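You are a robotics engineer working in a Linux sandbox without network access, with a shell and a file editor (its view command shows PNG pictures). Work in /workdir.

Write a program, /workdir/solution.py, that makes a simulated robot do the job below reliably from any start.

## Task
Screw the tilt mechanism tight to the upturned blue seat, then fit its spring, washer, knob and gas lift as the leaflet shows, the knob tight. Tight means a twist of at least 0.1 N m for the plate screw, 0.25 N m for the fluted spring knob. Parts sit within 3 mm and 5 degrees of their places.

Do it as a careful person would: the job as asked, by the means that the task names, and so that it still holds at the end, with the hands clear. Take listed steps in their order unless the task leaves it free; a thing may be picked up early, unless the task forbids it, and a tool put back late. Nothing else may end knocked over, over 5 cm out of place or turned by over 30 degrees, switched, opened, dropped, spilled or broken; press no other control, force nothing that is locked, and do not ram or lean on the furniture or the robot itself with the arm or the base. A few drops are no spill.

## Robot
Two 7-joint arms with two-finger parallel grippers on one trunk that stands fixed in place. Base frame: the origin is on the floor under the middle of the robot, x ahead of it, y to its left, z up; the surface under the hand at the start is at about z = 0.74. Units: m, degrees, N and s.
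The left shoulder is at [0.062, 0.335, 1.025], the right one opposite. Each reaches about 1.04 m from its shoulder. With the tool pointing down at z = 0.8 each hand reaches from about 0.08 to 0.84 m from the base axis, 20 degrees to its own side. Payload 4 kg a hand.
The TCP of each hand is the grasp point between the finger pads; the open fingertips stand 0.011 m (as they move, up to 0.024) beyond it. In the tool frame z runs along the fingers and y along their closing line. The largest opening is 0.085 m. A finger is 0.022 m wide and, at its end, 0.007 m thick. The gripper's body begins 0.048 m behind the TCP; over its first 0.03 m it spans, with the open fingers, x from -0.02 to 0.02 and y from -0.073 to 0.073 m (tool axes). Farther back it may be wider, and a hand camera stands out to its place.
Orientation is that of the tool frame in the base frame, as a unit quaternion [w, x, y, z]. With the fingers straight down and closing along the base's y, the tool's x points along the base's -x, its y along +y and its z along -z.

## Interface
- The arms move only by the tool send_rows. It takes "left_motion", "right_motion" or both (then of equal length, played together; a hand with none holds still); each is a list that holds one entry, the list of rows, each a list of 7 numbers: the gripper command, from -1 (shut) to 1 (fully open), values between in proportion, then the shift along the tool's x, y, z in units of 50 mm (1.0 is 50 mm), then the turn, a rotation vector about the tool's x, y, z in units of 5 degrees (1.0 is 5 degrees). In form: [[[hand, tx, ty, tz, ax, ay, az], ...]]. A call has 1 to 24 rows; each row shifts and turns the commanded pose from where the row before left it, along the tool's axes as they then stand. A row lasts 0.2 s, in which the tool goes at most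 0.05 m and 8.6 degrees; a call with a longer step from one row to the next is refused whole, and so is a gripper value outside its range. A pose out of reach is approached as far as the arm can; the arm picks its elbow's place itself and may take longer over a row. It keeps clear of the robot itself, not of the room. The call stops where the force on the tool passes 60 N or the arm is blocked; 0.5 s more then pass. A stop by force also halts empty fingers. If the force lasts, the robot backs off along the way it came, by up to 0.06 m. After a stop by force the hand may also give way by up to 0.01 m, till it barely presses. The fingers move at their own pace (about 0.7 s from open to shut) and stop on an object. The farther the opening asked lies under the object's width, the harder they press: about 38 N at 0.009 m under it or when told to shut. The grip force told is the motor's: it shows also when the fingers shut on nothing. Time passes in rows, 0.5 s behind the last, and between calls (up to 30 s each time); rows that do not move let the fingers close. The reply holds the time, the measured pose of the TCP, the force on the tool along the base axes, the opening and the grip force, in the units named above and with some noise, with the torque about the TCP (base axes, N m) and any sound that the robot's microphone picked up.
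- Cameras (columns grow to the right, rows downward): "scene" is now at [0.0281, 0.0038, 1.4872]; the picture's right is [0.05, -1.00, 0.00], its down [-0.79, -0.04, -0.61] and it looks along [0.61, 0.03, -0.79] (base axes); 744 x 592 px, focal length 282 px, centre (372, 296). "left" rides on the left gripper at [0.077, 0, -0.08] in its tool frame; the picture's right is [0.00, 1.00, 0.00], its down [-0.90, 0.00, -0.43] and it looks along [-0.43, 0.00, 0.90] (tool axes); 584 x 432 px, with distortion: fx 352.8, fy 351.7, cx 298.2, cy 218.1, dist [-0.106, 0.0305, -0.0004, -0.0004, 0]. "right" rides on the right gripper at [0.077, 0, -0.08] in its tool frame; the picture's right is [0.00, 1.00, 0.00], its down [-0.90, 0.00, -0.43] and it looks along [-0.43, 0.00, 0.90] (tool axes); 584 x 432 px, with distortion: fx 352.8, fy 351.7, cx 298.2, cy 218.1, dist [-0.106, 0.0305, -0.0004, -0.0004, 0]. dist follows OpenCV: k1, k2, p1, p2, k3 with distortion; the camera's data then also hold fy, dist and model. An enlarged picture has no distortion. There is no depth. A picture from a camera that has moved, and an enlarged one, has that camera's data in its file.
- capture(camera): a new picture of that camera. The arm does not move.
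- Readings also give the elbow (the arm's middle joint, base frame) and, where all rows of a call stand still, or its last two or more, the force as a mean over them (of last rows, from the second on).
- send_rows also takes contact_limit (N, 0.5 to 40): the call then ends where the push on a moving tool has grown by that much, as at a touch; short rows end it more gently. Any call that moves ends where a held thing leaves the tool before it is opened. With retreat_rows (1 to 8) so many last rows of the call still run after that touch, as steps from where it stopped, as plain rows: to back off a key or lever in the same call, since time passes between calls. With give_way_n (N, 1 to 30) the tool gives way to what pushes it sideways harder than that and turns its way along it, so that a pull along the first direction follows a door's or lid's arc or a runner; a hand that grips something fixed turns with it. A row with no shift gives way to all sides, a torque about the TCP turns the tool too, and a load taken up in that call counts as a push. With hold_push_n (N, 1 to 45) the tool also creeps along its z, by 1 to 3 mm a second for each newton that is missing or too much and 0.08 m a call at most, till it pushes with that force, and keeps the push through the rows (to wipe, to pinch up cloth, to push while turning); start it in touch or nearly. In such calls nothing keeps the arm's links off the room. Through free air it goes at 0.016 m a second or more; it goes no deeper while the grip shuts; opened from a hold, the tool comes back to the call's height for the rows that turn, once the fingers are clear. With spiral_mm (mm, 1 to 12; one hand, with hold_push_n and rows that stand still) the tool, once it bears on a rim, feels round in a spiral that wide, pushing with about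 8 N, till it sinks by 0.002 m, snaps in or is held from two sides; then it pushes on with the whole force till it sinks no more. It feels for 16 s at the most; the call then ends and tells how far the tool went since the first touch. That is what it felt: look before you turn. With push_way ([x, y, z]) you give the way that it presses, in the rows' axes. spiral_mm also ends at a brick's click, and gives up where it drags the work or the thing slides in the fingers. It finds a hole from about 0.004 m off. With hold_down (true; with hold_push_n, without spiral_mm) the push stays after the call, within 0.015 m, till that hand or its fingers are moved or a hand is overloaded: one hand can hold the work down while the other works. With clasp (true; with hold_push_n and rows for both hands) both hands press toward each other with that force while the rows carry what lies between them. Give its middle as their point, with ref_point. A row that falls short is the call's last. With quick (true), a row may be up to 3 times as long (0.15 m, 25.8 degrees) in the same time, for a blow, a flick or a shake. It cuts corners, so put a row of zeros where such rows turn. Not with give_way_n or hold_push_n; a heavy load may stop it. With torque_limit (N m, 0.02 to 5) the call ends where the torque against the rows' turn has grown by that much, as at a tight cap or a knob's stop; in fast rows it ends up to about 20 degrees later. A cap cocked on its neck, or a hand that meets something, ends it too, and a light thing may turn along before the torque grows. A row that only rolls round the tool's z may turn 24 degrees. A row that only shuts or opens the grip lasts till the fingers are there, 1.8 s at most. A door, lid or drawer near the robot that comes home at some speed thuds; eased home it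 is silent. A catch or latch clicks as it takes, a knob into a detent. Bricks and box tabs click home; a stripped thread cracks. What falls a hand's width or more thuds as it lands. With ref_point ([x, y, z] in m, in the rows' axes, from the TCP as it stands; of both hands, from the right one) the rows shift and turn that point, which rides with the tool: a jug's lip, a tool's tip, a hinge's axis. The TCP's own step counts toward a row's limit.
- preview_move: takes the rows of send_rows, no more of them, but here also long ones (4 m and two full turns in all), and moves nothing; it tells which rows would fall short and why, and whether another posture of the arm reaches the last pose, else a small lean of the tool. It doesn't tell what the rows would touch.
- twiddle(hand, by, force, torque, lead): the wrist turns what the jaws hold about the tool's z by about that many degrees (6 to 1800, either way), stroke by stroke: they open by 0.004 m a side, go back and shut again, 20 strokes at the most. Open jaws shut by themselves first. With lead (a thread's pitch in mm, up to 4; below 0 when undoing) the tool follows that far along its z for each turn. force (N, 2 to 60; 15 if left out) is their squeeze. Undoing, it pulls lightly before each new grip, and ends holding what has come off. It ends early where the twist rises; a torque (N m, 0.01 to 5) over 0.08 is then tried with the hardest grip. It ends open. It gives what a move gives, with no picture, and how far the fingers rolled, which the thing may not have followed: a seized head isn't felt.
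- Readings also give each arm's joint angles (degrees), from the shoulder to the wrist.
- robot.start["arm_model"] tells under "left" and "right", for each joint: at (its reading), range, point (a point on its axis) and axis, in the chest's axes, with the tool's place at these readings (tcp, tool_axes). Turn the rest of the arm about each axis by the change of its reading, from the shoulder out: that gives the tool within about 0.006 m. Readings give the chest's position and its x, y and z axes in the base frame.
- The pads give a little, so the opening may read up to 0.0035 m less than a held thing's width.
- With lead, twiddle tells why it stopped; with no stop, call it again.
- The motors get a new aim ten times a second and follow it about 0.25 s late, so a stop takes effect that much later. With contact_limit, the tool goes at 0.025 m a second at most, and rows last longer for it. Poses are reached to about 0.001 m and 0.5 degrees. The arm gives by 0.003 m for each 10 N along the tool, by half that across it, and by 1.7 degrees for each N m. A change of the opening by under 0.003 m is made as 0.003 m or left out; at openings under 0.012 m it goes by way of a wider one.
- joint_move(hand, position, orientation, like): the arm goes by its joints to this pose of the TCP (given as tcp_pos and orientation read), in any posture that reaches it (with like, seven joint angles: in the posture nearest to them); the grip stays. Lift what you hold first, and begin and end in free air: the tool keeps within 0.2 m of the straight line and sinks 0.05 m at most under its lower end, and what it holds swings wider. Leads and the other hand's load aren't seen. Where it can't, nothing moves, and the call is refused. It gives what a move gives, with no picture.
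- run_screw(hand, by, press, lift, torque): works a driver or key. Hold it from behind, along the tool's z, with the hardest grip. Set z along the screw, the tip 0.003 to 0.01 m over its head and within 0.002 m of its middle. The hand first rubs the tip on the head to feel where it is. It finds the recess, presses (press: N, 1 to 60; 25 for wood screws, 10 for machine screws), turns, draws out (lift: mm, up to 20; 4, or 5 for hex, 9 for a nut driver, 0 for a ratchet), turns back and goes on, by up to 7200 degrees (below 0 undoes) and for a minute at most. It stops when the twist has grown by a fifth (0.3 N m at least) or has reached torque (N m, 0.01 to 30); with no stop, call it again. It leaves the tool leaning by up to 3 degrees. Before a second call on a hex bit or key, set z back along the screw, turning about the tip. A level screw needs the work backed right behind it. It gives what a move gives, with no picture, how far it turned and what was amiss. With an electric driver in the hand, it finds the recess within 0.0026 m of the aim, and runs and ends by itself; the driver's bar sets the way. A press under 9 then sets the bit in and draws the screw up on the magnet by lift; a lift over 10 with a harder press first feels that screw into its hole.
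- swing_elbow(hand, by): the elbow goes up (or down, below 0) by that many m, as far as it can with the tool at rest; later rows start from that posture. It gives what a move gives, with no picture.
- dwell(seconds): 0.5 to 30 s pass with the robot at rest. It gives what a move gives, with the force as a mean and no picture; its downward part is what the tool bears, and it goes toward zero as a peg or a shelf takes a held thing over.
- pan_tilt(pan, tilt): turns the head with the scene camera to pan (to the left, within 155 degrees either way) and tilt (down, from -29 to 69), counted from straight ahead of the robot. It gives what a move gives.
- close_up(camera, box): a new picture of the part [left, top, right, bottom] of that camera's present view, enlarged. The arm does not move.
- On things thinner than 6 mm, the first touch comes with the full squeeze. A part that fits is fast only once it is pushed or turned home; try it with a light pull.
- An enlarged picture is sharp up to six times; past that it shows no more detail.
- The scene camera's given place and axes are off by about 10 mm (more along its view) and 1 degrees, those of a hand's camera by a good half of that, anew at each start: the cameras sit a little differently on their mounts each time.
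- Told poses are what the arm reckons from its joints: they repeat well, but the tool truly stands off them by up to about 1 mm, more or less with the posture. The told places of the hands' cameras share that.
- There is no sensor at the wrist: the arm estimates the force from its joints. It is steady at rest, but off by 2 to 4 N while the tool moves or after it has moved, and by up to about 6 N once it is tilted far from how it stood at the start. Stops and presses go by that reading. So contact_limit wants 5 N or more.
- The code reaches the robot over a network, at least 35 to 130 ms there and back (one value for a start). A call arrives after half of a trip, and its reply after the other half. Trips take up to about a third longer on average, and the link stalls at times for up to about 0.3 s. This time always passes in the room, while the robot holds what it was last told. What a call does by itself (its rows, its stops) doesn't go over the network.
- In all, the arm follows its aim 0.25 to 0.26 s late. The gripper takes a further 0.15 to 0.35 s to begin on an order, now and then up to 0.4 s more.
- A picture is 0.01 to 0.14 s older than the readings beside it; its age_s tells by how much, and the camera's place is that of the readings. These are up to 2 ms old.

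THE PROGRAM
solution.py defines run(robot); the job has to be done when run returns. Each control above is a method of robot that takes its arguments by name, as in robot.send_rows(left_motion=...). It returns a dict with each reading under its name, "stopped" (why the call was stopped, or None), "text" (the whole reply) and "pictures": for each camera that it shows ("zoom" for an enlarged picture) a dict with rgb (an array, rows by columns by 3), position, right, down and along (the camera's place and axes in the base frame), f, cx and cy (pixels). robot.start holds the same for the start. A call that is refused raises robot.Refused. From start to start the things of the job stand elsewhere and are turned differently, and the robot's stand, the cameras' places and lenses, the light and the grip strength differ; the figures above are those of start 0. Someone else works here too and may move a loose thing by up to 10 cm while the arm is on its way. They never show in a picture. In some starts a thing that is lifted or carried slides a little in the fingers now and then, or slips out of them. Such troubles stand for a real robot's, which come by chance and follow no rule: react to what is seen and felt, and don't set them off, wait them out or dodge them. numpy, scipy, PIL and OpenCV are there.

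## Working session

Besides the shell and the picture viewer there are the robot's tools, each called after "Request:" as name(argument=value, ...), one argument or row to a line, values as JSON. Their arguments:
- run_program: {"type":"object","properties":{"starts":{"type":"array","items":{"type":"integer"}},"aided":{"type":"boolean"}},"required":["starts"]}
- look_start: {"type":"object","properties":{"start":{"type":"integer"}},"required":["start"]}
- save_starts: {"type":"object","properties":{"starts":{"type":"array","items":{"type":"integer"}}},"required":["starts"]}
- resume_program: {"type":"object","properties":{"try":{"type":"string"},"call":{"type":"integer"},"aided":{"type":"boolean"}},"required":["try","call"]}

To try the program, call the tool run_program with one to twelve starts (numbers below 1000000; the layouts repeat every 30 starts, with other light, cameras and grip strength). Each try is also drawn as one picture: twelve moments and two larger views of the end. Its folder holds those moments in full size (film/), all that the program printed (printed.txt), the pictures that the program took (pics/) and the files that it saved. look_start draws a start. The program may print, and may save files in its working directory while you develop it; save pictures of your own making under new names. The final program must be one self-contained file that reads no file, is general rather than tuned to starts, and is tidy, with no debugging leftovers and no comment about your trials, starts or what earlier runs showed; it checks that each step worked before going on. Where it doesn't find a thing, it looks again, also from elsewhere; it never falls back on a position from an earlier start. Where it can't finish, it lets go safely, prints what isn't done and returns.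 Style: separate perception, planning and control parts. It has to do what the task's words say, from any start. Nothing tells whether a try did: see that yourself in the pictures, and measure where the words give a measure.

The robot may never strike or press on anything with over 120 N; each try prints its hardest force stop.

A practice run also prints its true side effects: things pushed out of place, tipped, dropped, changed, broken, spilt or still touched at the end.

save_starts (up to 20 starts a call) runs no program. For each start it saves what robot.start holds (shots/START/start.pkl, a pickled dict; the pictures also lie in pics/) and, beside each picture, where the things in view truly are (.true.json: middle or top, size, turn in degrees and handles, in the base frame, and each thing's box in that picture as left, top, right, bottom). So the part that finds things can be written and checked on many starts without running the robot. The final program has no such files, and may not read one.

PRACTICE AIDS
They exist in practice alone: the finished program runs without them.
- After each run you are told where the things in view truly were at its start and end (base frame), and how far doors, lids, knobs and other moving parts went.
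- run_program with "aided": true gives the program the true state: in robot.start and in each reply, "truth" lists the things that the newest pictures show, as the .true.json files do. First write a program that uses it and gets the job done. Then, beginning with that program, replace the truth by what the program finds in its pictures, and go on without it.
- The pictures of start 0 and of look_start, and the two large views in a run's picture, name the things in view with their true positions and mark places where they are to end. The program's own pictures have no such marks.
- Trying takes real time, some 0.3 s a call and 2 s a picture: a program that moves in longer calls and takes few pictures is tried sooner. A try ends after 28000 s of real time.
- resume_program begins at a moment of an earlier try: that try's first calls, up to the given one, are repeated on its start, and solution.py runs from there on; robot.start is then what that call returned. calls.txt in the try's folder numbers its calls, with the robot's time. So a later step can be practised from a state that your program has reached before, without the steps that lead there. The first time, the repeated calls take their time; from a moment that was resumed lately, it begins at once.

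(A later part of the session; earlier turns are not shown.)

```bash
cd /workdir && cat src/f_job.py
```

```text
# ======================================================================================
# The job
# ======================================================================================

BOARD_TOP, SEAT_TOP = TABLE + 0.009, TABLE + 0.055
# The scores by colour that call for a closer look at once, and for want of anything better.
LIKELY, POSSIBLE = {SCREW: 0.7, SPRING: 0.7, WASHER: 0.6, KNOB: 0.7}, 0.35
# For each kind, the least evidence of edges that convinces.
CONVINCING = {SCREW: 0.25, SPRING: 0.45, WASHER: 0.55, KNOB: 0.48}
# Heights in the mechanism's frame at which the feet of the parts come to rest on the stud.
ON_STUD = {SPRING: 0.028, WASHER: 0.0695, KNOB: 0.0835}
SCREW_LOOSE, SCREW_TIGHT, KNOB_TIGHT, LIFT_HOME = -0.012, -0.017, 0.076, 0.028
# A fit that breaks down on a bad picture is a mishap like any other.
MISHAPS = (Failure, ArithmeticError, LookupError, ValueError)


class Job:
    """The steps of the leaflet, each of which checks its own result."""

    def __init__(self, robot):
        self.link, self.world = Link(robot), World()
        self.workers = {side: Worker(Arm(self.link, side, robot.start["arm_model"][side]), self.world)
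                        for side in ("left", "right")}
        self.reaches = {side: worker.reach for side, worker in self.workers.items()}
        self.seat = self.mechanism = self.board = self.driver = self.lift = None
        self.tray = self.bare_seat = None
        self.screws, self.driven, self.tight, self.last_seen = {}, set(), set(), {}
        self.vain_searches = collections.Counter()

    def use(self, side):
        """That arm's worker, with the other arm out of the way."""
        for other, worker in self.workers.items():
            if other != side:
                worker.park()
        return self.workers[side]

    def nearest(self, point):
        def effort(worker):
            return norm(point - worker.arm.kinematics.shoulder) + 0.1 * worker.parked + worker.holding
        return self.use(min(self.workers.values(), key=effort).arm.side)

    def try_survey(self, point, *arguments, **options):
        """Views of a point by the nearer arm; none if it cannot look there."""
        worker = self.nearest(point)
        try:
            return worker.survey(point, *arguments, **options)
        except Failure:
            return []

    def insist(self, step, *arguments, times=5):
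        """Does a step, and does it again after each mishap."""
        for left in reversed(range(times)):
            try:
                return step(*arguments)
            except MISHAPS as failure:
                print(f"Mishap: {failure}.")
                if self.mechanism and self.mechanism.fitted:
                    self.mechanism.sure = False
                for worker in self.workers.values():
                    worker.recover()
                if not left:
                    raise

    # ---- Getting to know the table ----

    def get_ready(self):
        for worker in self.workers.values():
            calibrated = worker.arm.calibrate()
            worker.arm.jaws(WIDEST)
            worker.park()
            if not (calibrated or worker.arm.calibrate()):
                raise Failure(f"the {worker.arm.side} camera does not show the fingers")

    def look_round(self):
        view = self.link.overview(np.array(lattice((0.42, 0.95), (-0.6, 0.68), (TABLE, 1.0))))
        self.world.things.clear()

        def spot(kind, centre, half_y, yaws=(0,)):
            places = grid(centre, 0.24, half_y, 0.006)
            pose, score = likely_poses([view], kind, places, [turn(UP, yaw) for yaw in yaws])[0]
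            if score < 0.35:
                raise Failure(f"the {kind.name} is not to be seen")
            return self.world.add(kind, pose)

        self.seat = spot(SEAT, np.array([0.68, 0.05, SEAT_TOP]), 0.4)
        left, right = (level(self.seat.pose.p + side * 0.4 * Y, BOARD_TOP) for side in (1, -1))
        self.mechanism = spot(MECHANISM, left, 0.24, range(-30, 31, 10))
        self.lift = spot(GAS_LIFT, left, 0.24)
        self.board = spot(PARTS_BOARD, right, 0.24, (-8, 0, 8))
        self.driver = spot(DRIVER, right - 0.003 * UP, 0.24)

    def locate(self, side, thing, distance, yaw, outline=None, **options):
        """Finds one of the large things from above or in front, and again if it was far off."""
        kind, worker = thing.kind, self.use(side)
        for half, enough in ((0.07, 0.56), (0.07, 0.52), (0.13, 0.48), (0.07, 0.42)):
            views = worker.survey(thing.middle, distance, [(0.05, 0.02), (-0.05, 0.02)], [()],
                                  subject=thing, **options)
            pose, merit = find_level(views, kind, thing.pose, half, yaw, outline)
            if merit > 0.42:
                shift, thing.pose = norm(pose.p - thing.pose.p), pose
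                if shift < 0.05 and merit > enough:
                    thing.sure = True
                    return
            else:
                distance += 0.04
        raise Failure(f"the {kind.name} was not found")

    def locate_standing(self, side, thing):
        self.locate(side, thing, 0.28, 10 * (thing.kind is not GAS_LIFT),
                    above(thing.kind, HOLDERS[thing.kind] + 0.002), pitches=(40, 30, 20))
        if thing.pose.p[2] < SEAT_TOP:
            thing.home = thing.pose
            self.world.surround(thing)

    def map_table(self):
        rough = self.seat.pose.p
        self.locate("left", self.seat, 0.35, 10)
        for thing in self.world.things[1:]:
            thing.pose = thing.pose.shifted(self.seat.pose.p - rough)
        self.locate_standing("left", self.lift)
        self.locate("left", self.mechanism, 0.33, 20)
        self.locate_standing("right", self.driver)
        self.locate("right", self.board, 0.3, 15)
        self.world.surround(self.seat)
        self.world.surround(self.mechanism)
        self.tray = self.mechanism.pose

    # ---- The small parts ----

    def loose(self, kind):
        return [thing for thing in self.world.all(kind) if not thing.fitted]

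    def examine(self, kind, point, way=1):
        """Looks closely for a small thing near a point and notes it in the world."""
        offsets = way * (0.04 + kind.radius) * np.array([[1, -0.2], [0, 1], [-1, -0.2]])
        for share in (1.0, 0.6, 0.3):
            views = self.try_survey(point, 0.13 + 2.5 * kind.radius, share * offsets,
                                    [(point, kind.radius + 0.018)])
            if views:
                break
        else:
            return
        views = [view.without(self.world.screens(decoys=False)) for view in views]
        find = functools.partial(find_round, views, kind, ground=self.world.ground,
                                 holes=self.board.pose(RACK_HOLES) if kind is SCREW else ())
        pose, merit = find(point)
        if np.abs(pose(kind.middle) - point).max() > 0.006:
            pose, merit = max((pose, merit), find(pose(kind.middle)), key=lambda result: result[1])
        known = [norm(pose(kind.middle) - thing.middle) for thing in self.world.all(kind)]
        if merit > CONVINCING[kind] and min(known, default=1.0) > 0.005:
            self.world.add(kind, pose).sure = True

    def scan(self, stand, kinds):
        """What may be small things round a place: (score, kind, middle) for each."""
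        stand = level(stand, min(self.world.ground(stand), SEAT_TOP))
        tiles = [(stand + offset, 0.056) for offset in lattice((-0.045, 0.045), (-0.06, 0.06), [0])]
        views = self.try_survey(stand + 0.02 * UP, 0.23, [(0, 0.015)], tiles)
        if not views:
            return []
        views = [view.without(self.world.screens()) for view in views]
        places = grid(stand, 0.09, 0.12, 0.003)
        places[..., 2] = self.world.ground(places)
        return [(score, kind, pose(kind.middle)) for kind in kinds for pose, score in likely_poses(
            views, kind, places - (kind is SCREW) * 0.007 * UP, [np.eye(3)], 3 * LOOSE_PARTS[kind])]

    def search(self, wanted, near, farthest):
        """Scans the table outward from a point till all that is wanted has been found."""
        stands = grid(near, 0.42, 1.1, 0.14).reshape(-1, 3)
        local = self.seat.pose.inverse()(stands)
        stands = stands[(np.abs(local[:, 0] + 0.04) < 0.2) & (np.abs(local[:, 1] + 0.05) < 0.6)]
        sightings, tried = [], {kind: [] for kind in wanted}

        def missing():
            return [kind for kind, count in wanted.items() if len(self.loose(kind)) < count]

        def follow_up(thoroughly):
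            for score, kind, point in sorted(sightings, key=lambda s: (-s[1].radius, -s[0])):
                others = joined(*(t.shape for t in self.world.things if t.kind in LOOSE_PARTS))
                if (score > (POSSIBLE if thoroughly else LIKELY[kind])
                        and kind in missing() and distance(others, point) > 0.004
                        and all(norm(point - other) > 0.008 for other in tried[kind])):
                    tried[kind].append(point)
                    self.examine(kind, point)

        for stand in sorted(stands[norm(stands - near) < farthest], key=lambda s: norm(s - near)):
            if missing():
                sightings += self.scan(stand, missing())
                follow_up(False)
        follow_up(True)

    def at_hand(self, kind):
        """The loose things of a kind, looked for anew where they may have moved."""
        for thing in self.loose(kind):
            if not thing.sure:
                self.world.things.remove(thing)
                self.last_seen[kind], before = thing.middle, self.loose(kind)
                self.examine(kind, level(thing.middle, self.world.ground(thing.middle) + kind.width / 2),
                             (-1) ** len(thing.failed))
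                if self.loose(kind) == before:
                    self.search({kind: len(before) + 1}, self.last_seen[kind], 0.22)
                for found in self.loose(kind)[len(before):]:
                    found.failed, found.moves = thing.failed, thing.moves
        if not self.loose(kind) and self.vain_searches[kind] < 2:
            self.search({kind: 1}, self.last_seen.get(kind, self.board.pose.p), 1.2)
        if not self.loose(kind):
            self.vain_searches[kind] += 1
            raise Failure(f"no {kind.name} was found")
        return self.loose(kind)

    def pick(self, plan):
        """Takes a small thing as planned, after a last look whether it is still there."""
        worker, thing = self.use(plan.side), plan.thing
        worker.spread(max(plan.grip.opening, 0.04))
        worker.travel(plan.take.shifted(0.035 * UP), [plan.take, *worker.onward(plan)])
        view = worker.arm.look(thing.middle, thing.kind.radius + 0.015)
        pose, merit = find_near([view], thing.kind.outline, thing.pose, [3, 3, 0.5], 0.8)
        if None not in thing.failed and (merit < 0.2 or norm(pose.p - thing.pose.p) > 3.5 * MM):
            thing.sure = False
            thing.failed.append(None)
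            raise Failure(f"the {thing.kind.name} is not where it was")
        worker.take(thing, plan.grip, plan.take)
        worker.arm.shift(0.02 * UP, pace=0.25)
        return worker

    def fetch(self, kind, goal, rise):
        """Has one of the arms hold a thing ready for the goal; returns its worker and its plan."""
        for _ in range(8):
            things = self.at_hand(kind) if kind in LOOSE_PARTS else [self.find_fallen(kind)]
            in_the_way = [thing for thing in things if norm(thing.middle - goal.p) < 0.035]
            plan, final = plan_fitting(self.reaches, self.world, in_the_way or things, goal, rise)
            if plan is None:
                for thing in things:
                    thing.sure = False
                    thing.failed.append(None)
                raise Failure(f"no way was found to take the {kind.name}")
            worker = self.pick(plan)
            if final:
                return worker, plan
            worker.set_down(plan.leave)
            plan.thing.failed.clear()
            plan.thing.moves += 1
        raise Failure(f"the {kind.name} does not come to lie well")

    def fit_into(self, worker, tool, mouth, radius, find, depth, enough):
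        """Brings the load's foot into, or over, something of the mechanism whose mouth is given."""
        tool = self.mechanism.pose.inverse() @ tool
        for hops in (worker.HOPS[:1], worker.HOPS[:7], worker.HOPS[:7], worker.HOPS):
            self.track()
            self.use(worker.arm.side)
            mechanism = self.mechanism.pose
            hover = (mechanism @ tool).shifted((mouth[2] + 0.014 - (tool @ worker.held).p[2]) * UP)
            views = worker.glimpse(mechanism(mouth), radius, hover, [mechanism @ tool])
            pose, merit = find(views, mechanism)
            if merit > 0.45:
                self.note_shift(pose.p - mechanism.p)
            elif len(hops) == 1:
                self.mechanism.sure = False
                continue
            target = (pose if merit > 0.35 else mechanism)(mouth)
            worker.check_load()
            goal = worker.tool_for(target - enough * UP)
            if worker.slid or room(worker.obstacles, laden_cloud(worker.grip.width), goal) < 0:
                raise Failure(f"the {worker.load.kind.name} has turned in the fingers")
            worker.travel(worker.tool_for(target + 0.012 * UP), [goal])
            if worker.insert(target, worker.clear_depth(target, enough + 1.5 * MM, depth), enough, hops):
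                return
            self.mechanism.sure &= len(hops) == 1
        raise Failure(f"the {worker.load.kind.name} does not go in")

    # ---- The mechanism ----

    def over_holes(self, thing):
        """Views from straight over the two near holes of the seat or the mechanism."""
        worker = self.use("right" if self.workers["left"].load is self.lift else "left")
        return [view.without(joined(*(grown(screw.shape, 4 * MM) for screw in self.screws.values())))
                for hole in thing.pose(HOLES[2:])
                for view in worker.survey(hole, 0.17, [(0, 0)], [(hole, 0.03)], (-25, -35, -15), thing)]

    def measure(self, thing, *outlines):
        """Measures the seat or the mechanism closely; returns the views."""
        views = self.over_holes(thing)
        pose, merit = find_flat(views, thing.pose, *outlines)
        thing.sure = merit > 0.4
        if not thing.sure:
            raise Failure(f"the {thing.kind.name} is not where it was")
        thing.pose = pose
        return views

    def note_shift(self, offset):
        """Takes note that some part of the work was seen off its place."""
        if norm(offset[:2]) > 3.5 * MM:
            self.world.shift_work(Pose(level(offset, 0)))
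            self.mechanism.sure = False

    def track(self):
        """Measures the work anew if it may have slid; only two screws tie the mechanism to the seat."""
        mechanism = self.mechanism
        if mechanism.sure:
            return
< truncated lines 302-333 >
...held.inverse(), HOLES)
        mechanism.pose = Pose(level(mechanism.pose.p, goal.p[2]), turn(UP, mechanism.pose.yaw))

    def seat_under(self, views):
        """Finds the seat with the mechanism on it; tells whether that could be done."""
        pose = self.bare_seat and find_weave(*self.bare_seat, views, self.mechanism.pose)
        self.seat.pose, self.seat.sure = pose or self.seat.pose, bool(pose)
        return self.seat.sure

    def mount_mechanism(self):
        """Sets the mechanism on the seat, again and again till its holes lie over the seat's."""
        mechanism, seat, aim = self.mechanism, self.seat, Pose()
        if not mechanism.sure:
            mechanism.pose = Pose(level(mechanism.pose.p, max(BOARD_TOP, height_at(
                seat.shape, mechanism.pose.p))), turn(UP, mechanism.pose.yaw))
            self.locate("left", mechanism, 0.33, 40)
        for tolerance in (0.8, 0.8, 0.9, 1.0, 1.0, 1.1, 1.2, 1.3, 1.3):
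            on_seat = mechanism.pose.p[2] > SEAT_TOP - 0.01
            if not on_seat:
                if not seat.sure:
                    self.locate("left", seat, 0.35, 10)
                self.bare_seat = self.measure(seat, insert_edges), seat.pose
            views = self.measure(mechanism, plate_edges, all_hole_edges)
            if on_seat and not self.seat_under(views):
                far_off = norm(mechanism.pose(HOLES) - seat.pose(HOLES)).max() > 0.02
                self.carry_mechanism(seat.pose if self.screws or far_off else self.tray)
                continue
            miss = seat.pose.inverse() @ mechanism.pose
            worst = norm(miss(HOLES) - HOLES).max()
            if worst < tolerance * MM:
                mechanism.fitted = seat.fitted = True
                return
            if worst < 3 * MM:
                aim = aim @ Pose().toward(miss.inverse(), 0.5)
            self.carry_mechanism(seat.pose @ aim)
        raise Failure("the mechanism's holes do not meet the seat's")

    # ---- The tall things: the driver and the gas lift ----

    def find_fallen(self, kind):
        """Looks from high up round the place where a tall thing was lost, and then closely."""
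        thing, tried = self.world.all(kind)[0], []
        near = thing.lost_at if thing.pose is thing.home else thing.middle
        thing.pose = thing.home
        rotations = [lying(BODY, way).R for way in range(0, 180, 12)]
        for aside in (0, 0.25, -0.25, 0.5, -0.5):
            stand = np.array([self.seat.pose.p[0], np.clip(near[1] + aside, -0.55, 0.65), SEAT_TOP])
            views = [view.without(self.mechanism.shape)
                     for view in self.try_survey(stand, 0.38, [(0.05, 0.06), (-0.05, -0.04)], [()])]
            places = grid(stand, 0.22, 0.24, 0.008)
            places[..., 2] = self.world.ground(places) + kind.width / 2
            for rough, score in likely_poses(views, kind, places, rotations, 4, 6) if views else []:
                if score < POSSIBLE or any(norm(rough.p - other) < 0.02 for other in tried):
                    continue
                tried.append(rough.p)
                views = self.try_survey(rough.p, 0.3, [(0.07, 0.0), (0, 0.06), (-0.07, 0.0)], [()],
                                        subject=self.mechanism)
                pose, merit = find_lying(views, kind, rough.p, bearing(rough.axis)) if views else (None, 0)
                if merit > 0.48:
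                    thing.pose = pose
                    return thing
        raise Failure(f"the fallen {kind.name} was not found")

    def stand_up(self, side, thing):
        """Has a tall thing that has slid in the fingers, or out of them, stand in its holder again."""
        if thing.lost_at is not None and thing.kind in HOLDERS:
            try:
                self.locate_standing(side, thing)
            except Failure:
                thing.kind, thing.pose = FALLEN[thing.kind], thing.home
        if thing.kind not in HOLDERS:
            worker, plan = self.fetch(thing.kind, thing.home, 0.085)
            thing.kind = next(kind for kind in FALLEN if FALLEN[kind] is thing.kind)
            thing.home = Pose(thing.home.p, (plan.leave @ plan.grip.tool.inverse()).R)
        thing.lost_at = None
        for worker in self.workers.values():
            if worker.slid:
                self.use(worker.arm.side).put_back()

    def take_standing(self, side, thing, turns=(0,)):
        """Has an arm hold the driver or the gas lift, drawn out of its holder from the side."""
        worker, grip = self.use(side), STANDING_GRIPS[thing.kind]
        worker.check_hold()
        if worker.holding:
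            return worker
        self.locate_standing(side, thing)
        poses = [thing.pose @ Pose(R=turn(UP, a)) for a in turns]
        tool = plan_turn(worker.reach, self.world.obstacles(thing), grip, poses, 0.08)
        worker.spread(grip.opening)
        worker.travel(tool.shifted(-0.07 * unit(level(tool.axis, 0))), [tool, tool.shifted(0.1 * UP)])
        outline = above(thing.kind, 0.066)
        _, merit = find_near([worker.arm.look()], outline, thing.pose, [5, 5, 0.5], 1.5)
        if merit < 0.42:
            raise Failure(f"the {thing.kind.name} is not where it was")
        worker.take(thing, grip, tool)
        thing.home = Pose(thing.home.p, (tool @ grip.tool.inverse()).R)
        worker.arm.shift(0.08 * UP, pace=0.25, within=5 * MM)
        worker.check_load()
        if worker.slid:
            worker.lower(thing.pose.p[2] - 0.003)
            worker.release()
            thing.pose = tool @ grip.tool.inverse()
            raise Failure(f"the {thing.kind.name} has slid in the fingers")
        return worker

    # ---- The screws ----

    def over_screw(self, index, spread):
        head = self.mechanism.pose(HOLES[index] + 0.008 * UP)
        return self.nearest(head).survey(head, 0.15, [(spread, 0), (-spread, 0)], [(head, 0.027)],
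                                         subject=self.screws[index])

    def screw_height(self, views, index):
        """How high a screw's tip is over the seat (None if unseen) and how far its head is aside."""
        plate, merit = find_hole(views, self.mechanism.pose, HOLES[index], empty=False)
        if merit < 0.35:
            plate = self.mechanism.pose
            self.mechanism.sure &= len(self.screws) == len(HOLES)
        feet = [pose(HOLES[index] + SCREW_LOOSE * UP) for pose in (plate, self.mechanism.pose)]
        pose, merit = find_near(views, head_edges, Pose(feet[0]), [8, 8, 9], 0.9)
        askew = min(norm((pose.p - foot)[:2]) for foot in feet)
        if askew > 2.8 * MM or norm((pose.p - feet[1])[:2]) > 3.5 * MM:
            self.note_shift(plate.p - self.mechanism.pose.p)
        if merit < 0.5 or askew > 6 * MM:
            self.mechanism.sure = False
            return None, askew
        self.screws[index].pose = pose
        return pose.p[2] - plate.p[2], askew

    def screw_stands(self, index):
        """Whether the screw stands on its thread; one that is not in its hole is a loose part again."""
        screw, unseen = self.screws[index], 0
        for spread in (0.035, 0.025, 0.045, 0.035):
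            self.track()
            height, askew = self.screw_height(self.over_screw(index, spread), index)
            screw.fitted = height is not None and height < SCREW_LOOSE + 0.006
            unseen += not screw.fitted
            if unseen == 2:
                break
            if screw.fitted and self.mechanism.sure:
                sunk = index not in self.driven and height < SCREW_LOOSE - 0.003
                if askew < 2.8 * MM and not sunk:
                    break
                foot = self.mechanism.pose(HOLES[index] + (SCREW_TIGHT if sunk else height) * UP)
                self.nearest(foot).reseat(screw, foot, sunk * (SCREW_LOOSE - SCREW_TIGHT + MM))
        if not screw.fitted:
            self.screws.pop(index).sure = False
        return screw.fitted

    def place_screw(self, index):
        if not self.mechanism.fitted:
            self.mount_mechanism()
        self.track()
        if index not in self.screws:
            hole = HOLES[index]
            worker, plan = self.fetch(SCREW, Pose(self.mechanism.pose(hole - 0.006 * UP)), 0.024)
            bore = level(self.mechanism.pose.inverse()(self.seat.pose(hole)), PLATE_THICKNESS)
            self.fit_into(worker, plan.leave, bore, 0.005, functools.partial(find_hole, hole=hole),
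                          0.014, 0.0055)
            worker.release()
            self.screws[index], plan.thing.fitted = plan.thing, True
            plan.thing.pose = Pose(self.mechanism.pose(hole + SCREW_LOOSE * UP))
        if not self.screw_stands(index):
            raise Failure("the screw does not stand in its hole")

    def drive_screw(self, index):
        screw, clicked = self.screws[index], False
        for attempt, hop in enumerate([0 * UP] * 3 + Worker.HOPS[1:7]):
            self.stand_up("right", self.driver)
            if attempt in (2, 5) and not clicked:
                self.return_driver()
            self.track()
            worker = self.take_standing("right", self.driver)
            head = screw.pose(SCREW.length * UP)
            tool = worker.side_for(head, head, 0.008)
            hover = tool.shifted(0.016 * UP)
            height, _ = self.screw_height(worker.glimpse(head, 0.008, hover, [tool]), index)
            if height is None:
                if not self.screw_stands(index):
                    return
                height = screw.pose.p[2] - self.mechanism.pose.p[2]
                self.use("right").travel(hover, [tool])
            if clicked and height < SCREW_TIGHT + 2.2 * MM:
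                return self.tight.add(index)
            worker.check_load()
            if worker.slid:
                continue
            self.driven.add(index)
            clicked = worker.drive(screw.pose(SCREW.length * UP) + 0.7 * hop)
        raise Failure("the driver does not tighten the screw")

    def return_driver(self):
        self.stand_up("right", self.driver)
        if self.workers["right"].holding:
            self.use("right").put_back()

    def fasten_mechanism(self):
        for _ in range(3):
            for index in (3, 0, 1, 2):
                if index not in self.screws:
                    self.insist(self.place_screw, index, times=8)
            for index in (0, 3, 1, 2):
                if index not in self.tight:
                    self.insist(self.drive_screw, index)
            if len(self.tight) == len(HOLES):
                return self.stow_driver()
            self.insist(self.return_driver)
        raise Failure("the screws do not stay in their holes")

    def stow_driver(self):
        """Puts the driver away; the work goes on even if a fallen one cannot be taken up."""
        try:
            self.insist(self.return_driver, times=4)
        except MISHAPS:
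            if self.workers["right"].holding:
                raise
            print("Not done: putting the driver back.")

    # ---- Spring, washer, knob and gas lift ----

    def proud(self, thing, foot):
        """By how much a part on the mechanism is seen to stand higher than it should."""
        kind, goal = thing.kind, Pose(self.mechanism.pose(foot))
        middle = goal(kind.middle)
        views = self.nearest(middle).survey(middle, 0.15 + 1.5 * kind.radius, [(0.05, 0), (-0.05, 0)],
                                            [(middle, kind.radius + 0.02)], (15, 30, 0, 40, -15), thing)
        pose, merit = find_near(views, kind.outline, goal, [7, 7, 12], 1.2)
        thing.sure = merit > 0.35
        thing.pose = pose if thing.sure else goal
        return pose.p[2] - goal.p[2] if thing.sure else np.inf

    def put_on_stud(self, kind):
        self.track()
        foot = level(STUD_TOP, ON_STUD[kind])
        depth = STUD_TOP[2] - foot[2]
        worker, plan = self.fetch(kind, Pose(self.mechanism.pose(foot)), depth + 0.014)
        self.fit_into(worker, plan.leave, STUD_TOP, 0.004, find_stud, depth + 0.004, depth - 0.005)
        worker.release()
        if self.proud(plan.thing, foot) > 0.004:
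            raise Failure(f"the {kind.name} has not gone down the stud")
        plan.thing.fitted = True

    def tighten_knob(self):
        self.track()
        knob = self.world.all(KNOB)[0]
        for _ in range(4):
            side, grip, stroke = plan_stroke(self.reaches, self.world.obstacles(knob), knob.pose.p)
            travel = knob.pose.p[2] - self.mechanism.pose.p[2] - KNOB_TIGHT
            firm = self.use(side).wind(grip, stroke, max(travel, 0))
            if self.proud(knob, level(STUD_TOP, KNOB_TIGHT)) < 2.5 * MM and firm:
                return
        raise Failure("the knob does not come tight")

    def fit_lift(self):
        self.stand_up("left", self.lift)
        self.track()
        worker = self.take_standing("left", self.lift, range(-45, 46, 15))
        foot = level(SOCKET_TOP, LIFT_HOME)
        tool = worker.side_for(self.mechanism.pose(foot), self.mechanism.pose(SOCKET_TOP), 0.016)
        self.fit_into(worker, tool, SOCKET_TOP, 0.016, find_socket, 0.033, 0.022)
        worker.arm.press(25, 2)
        worker.release()
        if self.proud(self.lift, foot) > 0.006:
            if not self.lift.sure:
                self.lift.lost_at = self.lift.middle
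            raise Failure("the gas lift has not gone home")
        self.lift.fitted = True

    def steps(self):
        insist = self.insist
        return [
            ("finding the parts", lambda: [insist(step, times=3) for step in (
                self.get_ready, self.look_round, self.map_table)]),
            ("putting the mechanism on the seat", lambda: insist(self.mount_mechanism)),
            ("finding the small parts", lambda: insist(self.search, LOOSE_PARTS, self.board.pose.p, 0.3)),
            ("screwing the mechanism tight", self.fasten_mechanism),
            ("fitting the spring", lambda: insist(self.put_on_stud, SPRING)),
            ("fitting the washer", lambda: insist(self.put_on_stud, WASHER)),
            ("fitting the knob", lambda: insist(self.put_on_stud, KNOB)),
            ("tightening the knob", lambda: insist(self.tighten_knob, times=3)),
            ("fitting the gas lift", lambda: insist(self.fit_lift))]

    def stand_clear(self):
        for worker in self.workers.values():
            actions = [worker.recover, worker.let_go, worker.park]
            if worker.tall_load:
                actions.insert(1, worker.put_back)
            for action in actions:
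                try:
                    action()
                except MISHAPS as failure:
                    print(f"While drawing back: {failure}.")


def run(robot):
    job = Job(robot)
    steps = job.steps()
    try:
        while steps:
            steps[0][1]()
            print(f"Done: {steps.pop(0)[0]}.")
    except MISHAPS as failure:
        print(f"Gave up: {failure}. Not done: {'; '.join(name for name, _ in steps)}.")
    finally:
        job.stand_clear()
```

```bash
cd /workdir && cat src/e_worker.py
```

```text
class Worker:
    """An arm that knows the world: it travels, looks at things, takes them and puts them down."""

    HOPS = [radius * MM * heading(a) for radius, step in ((0, 360), (1.7, 60), (3.2, 30))
            for a in range(0, 360, step)]

    def __init__(self, arm, world):
        self.arm, self.world = arm, world
        self.reach = Reach(arm.kinematics)
        self.load = self.grip = self.held = self.source = None
        self.parked = False

    @property
    def obstacles(self):
        return self.world.obstacles(self.load)

    @property
    def cloud(self):
        return laden_cloud(self.arm.opening, self.load and self.load.kind, self.held)

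    @property
    def tall_load(self):
        return self.holding and self.load.kind in HOLDERS

    @property
    def holding(self):
        return (self.load is not None
                and abs(self.arm.opening - self.grip.width) < 4.2 * MM + 0.08 * self.grip.width)

    @property
    def slid(self):
        """Whether a tall load has to be taken anew, as it does not sit as it should."""
        return self.tall_load and (self.grip is not STANDING_GRIPS[self.load.kind]
                                   or norm((self.grip.tool @ self.held).p) > 0.015)

    def check_hold(self):
        if self.load and not self.holding:
            raise Failure(f"the {self.load.kind.name} has left the fingers")

    # ---- Travelling ----

    def travel(self, goal, then=()):
        """Goes round all obstacles to the goal, in a posture that suits the poses to follow."""
        self.check_hold()
        self.parked = False
        if self._go(goal, then):
            return
        for height, poses in itertools.product((1.19, 1.11)[not self.tall_load:], (then, then[:1], ())):
            high = self.reach.transit(goal, height)
            for route in routes(self.obstacles, self.cloud, high, goal):
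                postures = self.reach.postures_for([high, *route, *poses], self.arm.posture)
                if postures:
                    self._rise(height)
                    if self._swing(high, postures) and self._go(goal, (), strict=False):
                        return
        raise Failure(f"the {self.arm.side} arm finds no way")

    def _go(self, goal, then, strict=True):
        arm, pace = self.arm, 0.6 if self.load else 0.85
        for route in routes(self.obstacles, self.cloud, arm.pose, goal):
            easy = not strict or self.reach.follows(arm.posture, [arm.pose, *route, *then])
            if easy and arm.can_follow(route) and (not then or arm.can_follow([*route, *then])):
                for leg in (route[:1], route[1:-1], route[-1:]):
                    if any(np.array(arm.pose.gap(leg[-1])) > (MM, 0.5)):
                        arm.move(*leg, pace=pace)
                return True
        return False

    def _rise(self, height):
        pose = self.arm.pose
        goals = [self.reach.transit(pose, height), Pose(level(pose.p, height), pose.R)]
        if not self.tall_load:
            goals.append(self.reach.transit(straightened(pose), height))
        if pose.p[2] > height - 0.02 or any(self._go(goal, (), strict=False) for goal in goals):
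            return
        for _ in range(3):
            pose = self.arm.pose
            self.arm.send(self.arm.rows([Pose(level(pose.p, height), pose.R)], 0.5), contact_limit=20)
        if self.arm.pose.p[2] < 1.03:
            raise Failure(f"the {self.arm.side} arm cannot rise")

    def _swing(self, pose, postures):
        """Takes up one of the postures, in small steps if need be; tells whether it did."""
        if any(self.arm.swing_to(pose, posture) for posture in postures):
            return True
        for posture in postures:
            halts = self.reach.halts(self.arm.posture[0], posture)
            if (self._clear([self.arm.pose, *(halt for halt, _ in halts)], 0.028)
                    and all(self.arm.swing_to(*halt) for halt in halts)):
                return True
        return False

    def _clear(self, poses, gap):
        obstacles, cloud = self.obstacles, self.cloud
        return all(room(obstacles, cloud, pose) > gap for pose in between(poses, 0.01, 8))

    def onward(self, plan):
        """The poses on the way from taking a thing to leaving it, if one posture serves for all."""
        cloud = laden_cloud(plan.grip.width, plan.thing.kind, plan.grip.tool.inverse())
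        start, goal = plan.take.shifted(0.02 * UP), plan.leave.shifted(plan.rise * UP)
        for route in routes(self.world.obstacles(plan.thing), cloud, start, goal):
            if self.reach.postures_for([self.reach.transit(start), plan.take, *route, plan.leave]):
                return [*route, plan.leave]
        return []

    def spread(self, opening):
        """Sets the empty jaws, rising first where they lack the room for it."""
        pose, before = self.arm.pose, self.arm.opening
        if abs(opening - before) < 3 * MM:
            return
        clouds = [laden_cloud(width) for width in np.linspace(before, opening, 5)[1:]]
        for rise in np.arange(0, 0.3, 0.02) if opening > before else [0]:
            if all(room(self.obstacles, cloud, pose.shifted(rise * UP)) > 0.012 for cloud in clouds):
                break
        if rise:
            self.travel(pose.shifted(rise * UP))
        self.arm.jaws(opening)

    def park(self):
        """Goes out of the other arm's way; a tall load stays upright."""
        if not self.parked:
            side = np.sign(self.arm.kinematics.shoulder[1])
            self.travel(Pose([0.64, 0.52 * side, 1.16], tool_axes(-10 * side, 45)) if self.tall_load
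                        else Pose([0.40, 0.47 * side, 1.14], tool_axes(180, -10)))
            self.parked = True

    # ---- Looking ----

    def survey(self, point, distance, offsets, shots, pitches=(-25, -10, -40, 5), subject=None):
        """Views from a few stands round a point; shots lists the (point, half) to take at each."""
        if not self.load:
            self.spread(WIDEST)
        screens, size = self.world.obstacles(self.load, subject), 0.025 if subject else 0.01
        poses = self.reach.stands(self.obstacles, screens, self.cloud, self.arm.mount, point, size,
                                  distance, offsets, pitches)
        self.travel(poses[0], poses[1:])
        return self._shoot(poses, shots)

    def _shoot(self, poses, shots):
        views = []
        for pose in poses:
            if not self._clear([self.arm.pose, pose], 3 * MM):
                self.travel(pose)
            elif self.arm.pose.gap(pose)[0] > 2 * MM:
                self.arm.move(pose, pace=0.6)
            views += [self.arm.look(*shot) for shot in shots]
        return views

    def _glimpses(self, point, radius, tool):
        carried = joined(*finger_shapes(self.arm.opening), self._burden)
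        points = point + np.array(circle(radius, 1.5 * MM, 6))
        return self.reach.glimpses(self.obstacles, self.cloud, self.arm.mount, carried, points, tool)

    @property
    def _burden(self):
        return moved(grown(self.load.kind.shape, MM), self.held)

    def glimpse(self, point, radius, tool, then=()):
        """Two views of a place from near a tool pose, with the fingers and their load left out."""
        poses = self._glimpses(point, radius, tool)
        self.travel([*poses, tool][0], [*poses[1:], tool, *then])
        views = self._shoot(poses, [(point, radius + 0.022)])
        return [view.without(moved(self._burden, pose)) for view, pose in zip(views, poses)]

    def side_for(self, foot, mouth, radius):
        """The tool pose that has the load's foot at a place, from a side that shows the mouth."""
        rise = (mouth[2] + 0.016 - foot[2]) * UP

        def direct(tool):
            return any(self.reach.follows(self.arm.posture, [self.arm.pose, *route, tool])
                       for route in routes(self.obstacles, self.cloud, self.arm.pose, tool.shifted(rise)))

        return plan_turn(self.reach, self.obstacles, self.grip, turned_round(Pose(foot)), rise[2] + 0.012,
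                         [lambda tool: self._glimpses(mouth, radius, tool.shifted(rise)), direct])

    def check_load(self):
        """Looks how the load now sits in the fingers."""
        self.check_hold()
        kind, tool = self.load.kind, self.arm.pose
        pose, pinch = tool @ self.held, tool(self.grip.pinch)
        middle = level([0, 0], min(self.grip.pivot[2], kind.length) / 2)
        view = self.arm.look(pose(middle), middle[2] + kind.width / 2 + 0.008 + 0.04 * self.tall_load)
        guess = pose, pose.inverse()(pinch) if self.tall_load else self.grip.pivot
        pose, merit = find_sunk(view, kind, pose) if kind is GAS_LIFT else find_held(view, kind, *guess)
        if self.tall_load:
            other, other_merit = find_slid(view, kind, *guess)
            if other_merit > merit + 0.1:
                pose, merit = other, other_merit
        if kind is DRIVER and view.shows(pose(-0.003 * UP)):
            exact, seen = find_bit([view, self.arm.look(pose.p, 0.025)], pose, pose.inverse()(pinch))
            pose = exact if seen > 0.35 else pose
        if merit > 0.2:
            self.held = tool.inverse() @ pose

    # ---- Taking and leaving ----

    def take(self, thing, grip, tool):
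        """Closes in from where the hand stands, and grips."""
        arm = self.arm
        thing.sure = False
        thing.failed.append(grip)
        self.grip = grip
        arm.jaws(grip.opening)
        way = tool.p - arm.pose.p
        if norm(way) > 0.03:
            arm.move(tool.shifted(-0.025 * unit(way)), pace=0.4)
        arm.move(tool.shifted(-0.012 * unit(way)), pace=0.3, within=0.5 * MM)
        if arm.feel(tool.p - arm.pose.p, 9, 0.02) and arm.pose.gap(tool)[0] > 3 * MM:
            raise Failure(f"something is in the way of the fingers at the {thing.kind.name}")
        arm.jaws(max(grip.width - 0.014, 0))
        self.load, self.source = thing, arm.pose
        self.held = Pose(arm.pose.inverse()(tool.p) * [1, 0, 1]) @ grip.tool.inverse()
        if not self.holding:
            raise Failure(f"the {thing.kind.name} was missed")

    def tool_for(self, foot):
        """The tool pose near the present one that has the load upright with its foot there."""
        return Pose(foot, (self.arm.pose @ self.held).levelled().R) @ self.held.inverse()

    @property
    def foot(self):
        return (self.arm.pose @ self.held).p

    def lower(self, z, speed=0.012):
        """Lowers the load's foot to a height, or till it rests; returns the height reached."""
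        for limit, share in ((5.0, 1.0), (6.0, 0.5)):
            way = (z - self.foot[2]) * UP
            if way[2] > -MM or not self.arm.feel(way, limit, share * speed):
                break
        self.check_hold()
        return self.foot[2]

    def insert(self, mouth, depth, enough, hops, speed=0.008):
        """Taps for a way in round the mouth; tells whether the foot went in far enough.

        A tall load is also tried at the angles by which it may have swung between the jaws.
        """
        clear, tapped = mouth[2] + 2.5 * MM, mouth[2] - min(depth, 0.008)
        trials = [(hop, self.held) for hop in hops]
        if self.tall_load and len(hops) > 1:
            trials[1:1] = [(hops[0], self.held.turned(turn(Y, sign * degrees), self.grip.pinch))
                           for degrees in (2, 4, 6, 8) for sign in (1, -1)]
        for hop, held in trials:
            self.held = held
            if self.foot[2] < clear - MM:
                self.arm.shift((clear - self.foot[2]) * UP, pace=0.2)
            self.arm.move(self.tool_for(level(mouth + hop, clear)), pace=0.25, within=0.6 * MM)
            self.arm.feel((tapped - self.foot[2]) * UP, 5.0, 0.004)
            if self.foot[2] > mouth[2] + 1.2 * MM:
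                self.arm.feel((tapped - self.foot[2]) * UP, 5.0, 0.004)
            if self.foot[2] < mouth[2] - 0.005 and self.lower(mouth[2] - depth, speed) < mouth[2] - enough:
                return True
            clear = np.clip(self.foot[2] + 2.0 * MM, clear, mouth[2] + 0.006)
        self.arm.shift((mouth[2] + 0.012 - self.foot[2]) * UP, pace=0.2)
        return False

    def clear_depth(self, mouth, least, most):
        """How deep under the mouth the load's foot may go before the hand meets anything."""
        cloud, tool = laden_cloud(self.grip.opening), self.tool_for(mouth)
        depths = np.arange(least, most + 0.25 * MM, 0.5 * MM)
        blocked = [room(self.obstacles, cloud, tool.shifted(-z * UP)) < 1.6 * MM for z in depths[1:]]
        return depths[(blocked + [True]).index(True)]

    def reseat(self, screw, foot, rise):
        """Centres a screw's head over its foot between the jaws, and draws it up by a rise, if any."""
        grip = Grip([0, 0, 23.9 if rise else 21.6], tool_axes(0, 0), 3.0, 11, play=17)
        poses = [Pose(foot, turn(UP, bearing(screw.pose.p - foot) + a))
                 for a in (90, -90, 65, -65, 115, -115, 0, 180)]
        tool = plan_turn(self.reach, self.world.obstacles(screw), grip, poses, 0.035)
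        self.spread(grip.opening)
        self.travel(tool.shifted(0.03 * UP), [tool])
        self.grip = grip
        self.arm.move(tool.shifted(0.008 * UP), pace=0.3, within=0.5 * MM)
        self.arm.feel(tool.p - self.arm.pose.p, 7, 0.005)
        self.arm.jaws(0 if rise else grip.width + 2.5 * MM)
        if rise:
            self.arm.feel(rise * UP, 7, 0.004)
        self.release()

    def drive(self, head):
        """Presses the driver's bit into a screw's head; tells whether the clutch has clicked."""
        arm = self.arm
        self.travel(self.tool_for(head + 0.012 * UP))
        arm.move(self.tool_for(head + 0.003 * UP), pace=0.25, within=0.5 * MM)
        arm.feel(-0.007 * UP, 5, 0.006)
        heights, clicked = [self.foot[2]], False
        while not clicked and (len(heights) < 4 or heights[-4] - heights[-1] > 0.6 * MM):
            clicked = "click" in arm.press(15, 2)["text"]
            heights.append(self.foot[2])
        eased = arm.pose.turned(turn(UP, 4), self.foot).shifted(0.006 * UP)
        clicked |= "click" in arm.send(arm.rows([eased], 0.2))["text"]
        arm.shift(0.02 * UP, pace=0.2, within=0.012)
        return clicked

    def wind(self, grip, stroke, travel):
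        """Turns the knob stroke by stroke, following it down; tells whether it came to a firm stop."""
        arm, turned, stops = self.arm, 0.0, 0
        self.spread(grip.opening)
        self.travel(stroke[0].shifted(0.04 * UP), stroke)
        self.grip = grip
        while stops < 2 and turned < (travel / KNOB_PITCH + 2) * 360:
            poses = [tool.shifted(-min(turned / 360 * KNOB_PITCH, travel) * UP) for tool in stroke]
            arm.move(poses[0], pace=0.4, within=MM)
            if abs(arm.jaws(grip.width - 0.009) - grip.width) > 0.006:
                break
            stopped = arm.send(arm.rows(poses[1:], 0.15 if stops else 0.7), torque_limit=0.5)["stopped"]
            gained = max(-twist(poses[0], arm.pose), 0) if stopped else 30 * (len(poses) - 1)
            turned += gained
            stops = (stops + 1 if gained < 25 else 1) if stopped else 0
            arm.jaws(grip.opening)
            arm.move(*poses[int(gained // 30)::-1], pace=1.0)
        self.release()
        return stops == 2

    def release(self):
        """Opens the jaws and draws the hand off."""
        load, tall = self.load, self.grip in STANDING_GRIPS.values()
        if load:
            load.pose, tall = self.arm.pose @ self.held, load.kind in HOLDERS
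            if tall and not self.holding:
                load.lost_at, load.pose = load.middle, load.home
        self.load = None
        self.arm.jaws(self.grip.opening)
        away = -0.07 * unit(level(self.arm.pose.axis, 0)) + 0.02 * UP if tall else 0.035 * UP
        self.arm.shift(away, pace=0.35, within=5 * MM)

    def set_down(self, tool, marks=None):
        """Carries the load to a tool pose, lowers it till it rests, and lets go.

        With marks, points of the load, it is lifted and lowered till they are in their places.
        """
        goal = tool @ self.held
        self.travel(tool.shifted(0.012 * UP), [tool])
        for rise in [0.012] if marks is None else [0.004] * 8:
            self.arm.move(tool.shifted(rise * UP), pace=0.3, within=0.4 * MM)
            self.lower(goal.p[2] - 0.003, 1.5 * rise)
            if marks is not None:
                misses = ((self.arm.pose @ self.held)(marks) - goal(marks)) * [1, 1, 0]
                if norm(misses).max() < 0.5 * MM:
                    break
                tool = tool.shifted(-0.5 * misses.mean(0))
        self.release()

    def slide(self, goal, pivot):
        """Slides the load to the goal while it turns about one of its points, and lets go."""
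        start = self.arm.pose @ self.held @ Pose(pivot)
        end = Pose(level(goal(pivot), start.p[2]), goal.R)
        tool = start.inverse() @ self.arm.pose
        self.arm.move(*(pose @ tool for pose in list(between([start, end], 0.01, 3))[1:]),
                      pace=0.15, within=0.5 * MM, contact_limit=20)
        self.release()

    def put_back(self):
        """Stands the driver or the gas lift in its holder."""
        thing, depth = self.load, HOLDERS[self.load.kind]
        tool = thing.home @ self.held.inverse()
        self.travel(tool.shifted((depth + 0.021) * UP), [tool])
        self.check_load()
        if not self.insert(thing.home.p + depth * UP, depth + 0.003, depth - 0.009, self.HOPS):
            raise Failure(f"the {thing.kind.name} does not go back into its holder")
        self.release()
        thing.pose = thing.home

    def let_go(self):
        """Lowers whatever is held till it rests, and draws the hand off."""
        if self.holding:
            tool = self.arm.pose
            if self.foot[2] > 0.95:
                over_source = Pose(level(self.source.p, tool.p[2]), tool.R)
                self.arm.send(self.arm.rows([over_source], 0.5), contact_limit=15)
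            self.lower(TABLE, 0.025)
        if self.load or self.grip and room(self.world.obstacles(), self.cloud, self.arm.pose) < 0.01:
            self.release()

    def recover(self):
        """After a mishap: a tall thing stays in the hand, any other goes back where it lay."""
        try:
            if self.holding:
                self.arm.shift(0.02 * UP, pace=0.3, within=5 * MM)
            if self.holding and not self.tall_load:
                self.set_down(self.source)
        except Failure as failure:
            print(f"While drawing back: {failure}.")
        if not self.tall_load:
            self.let_go()
```

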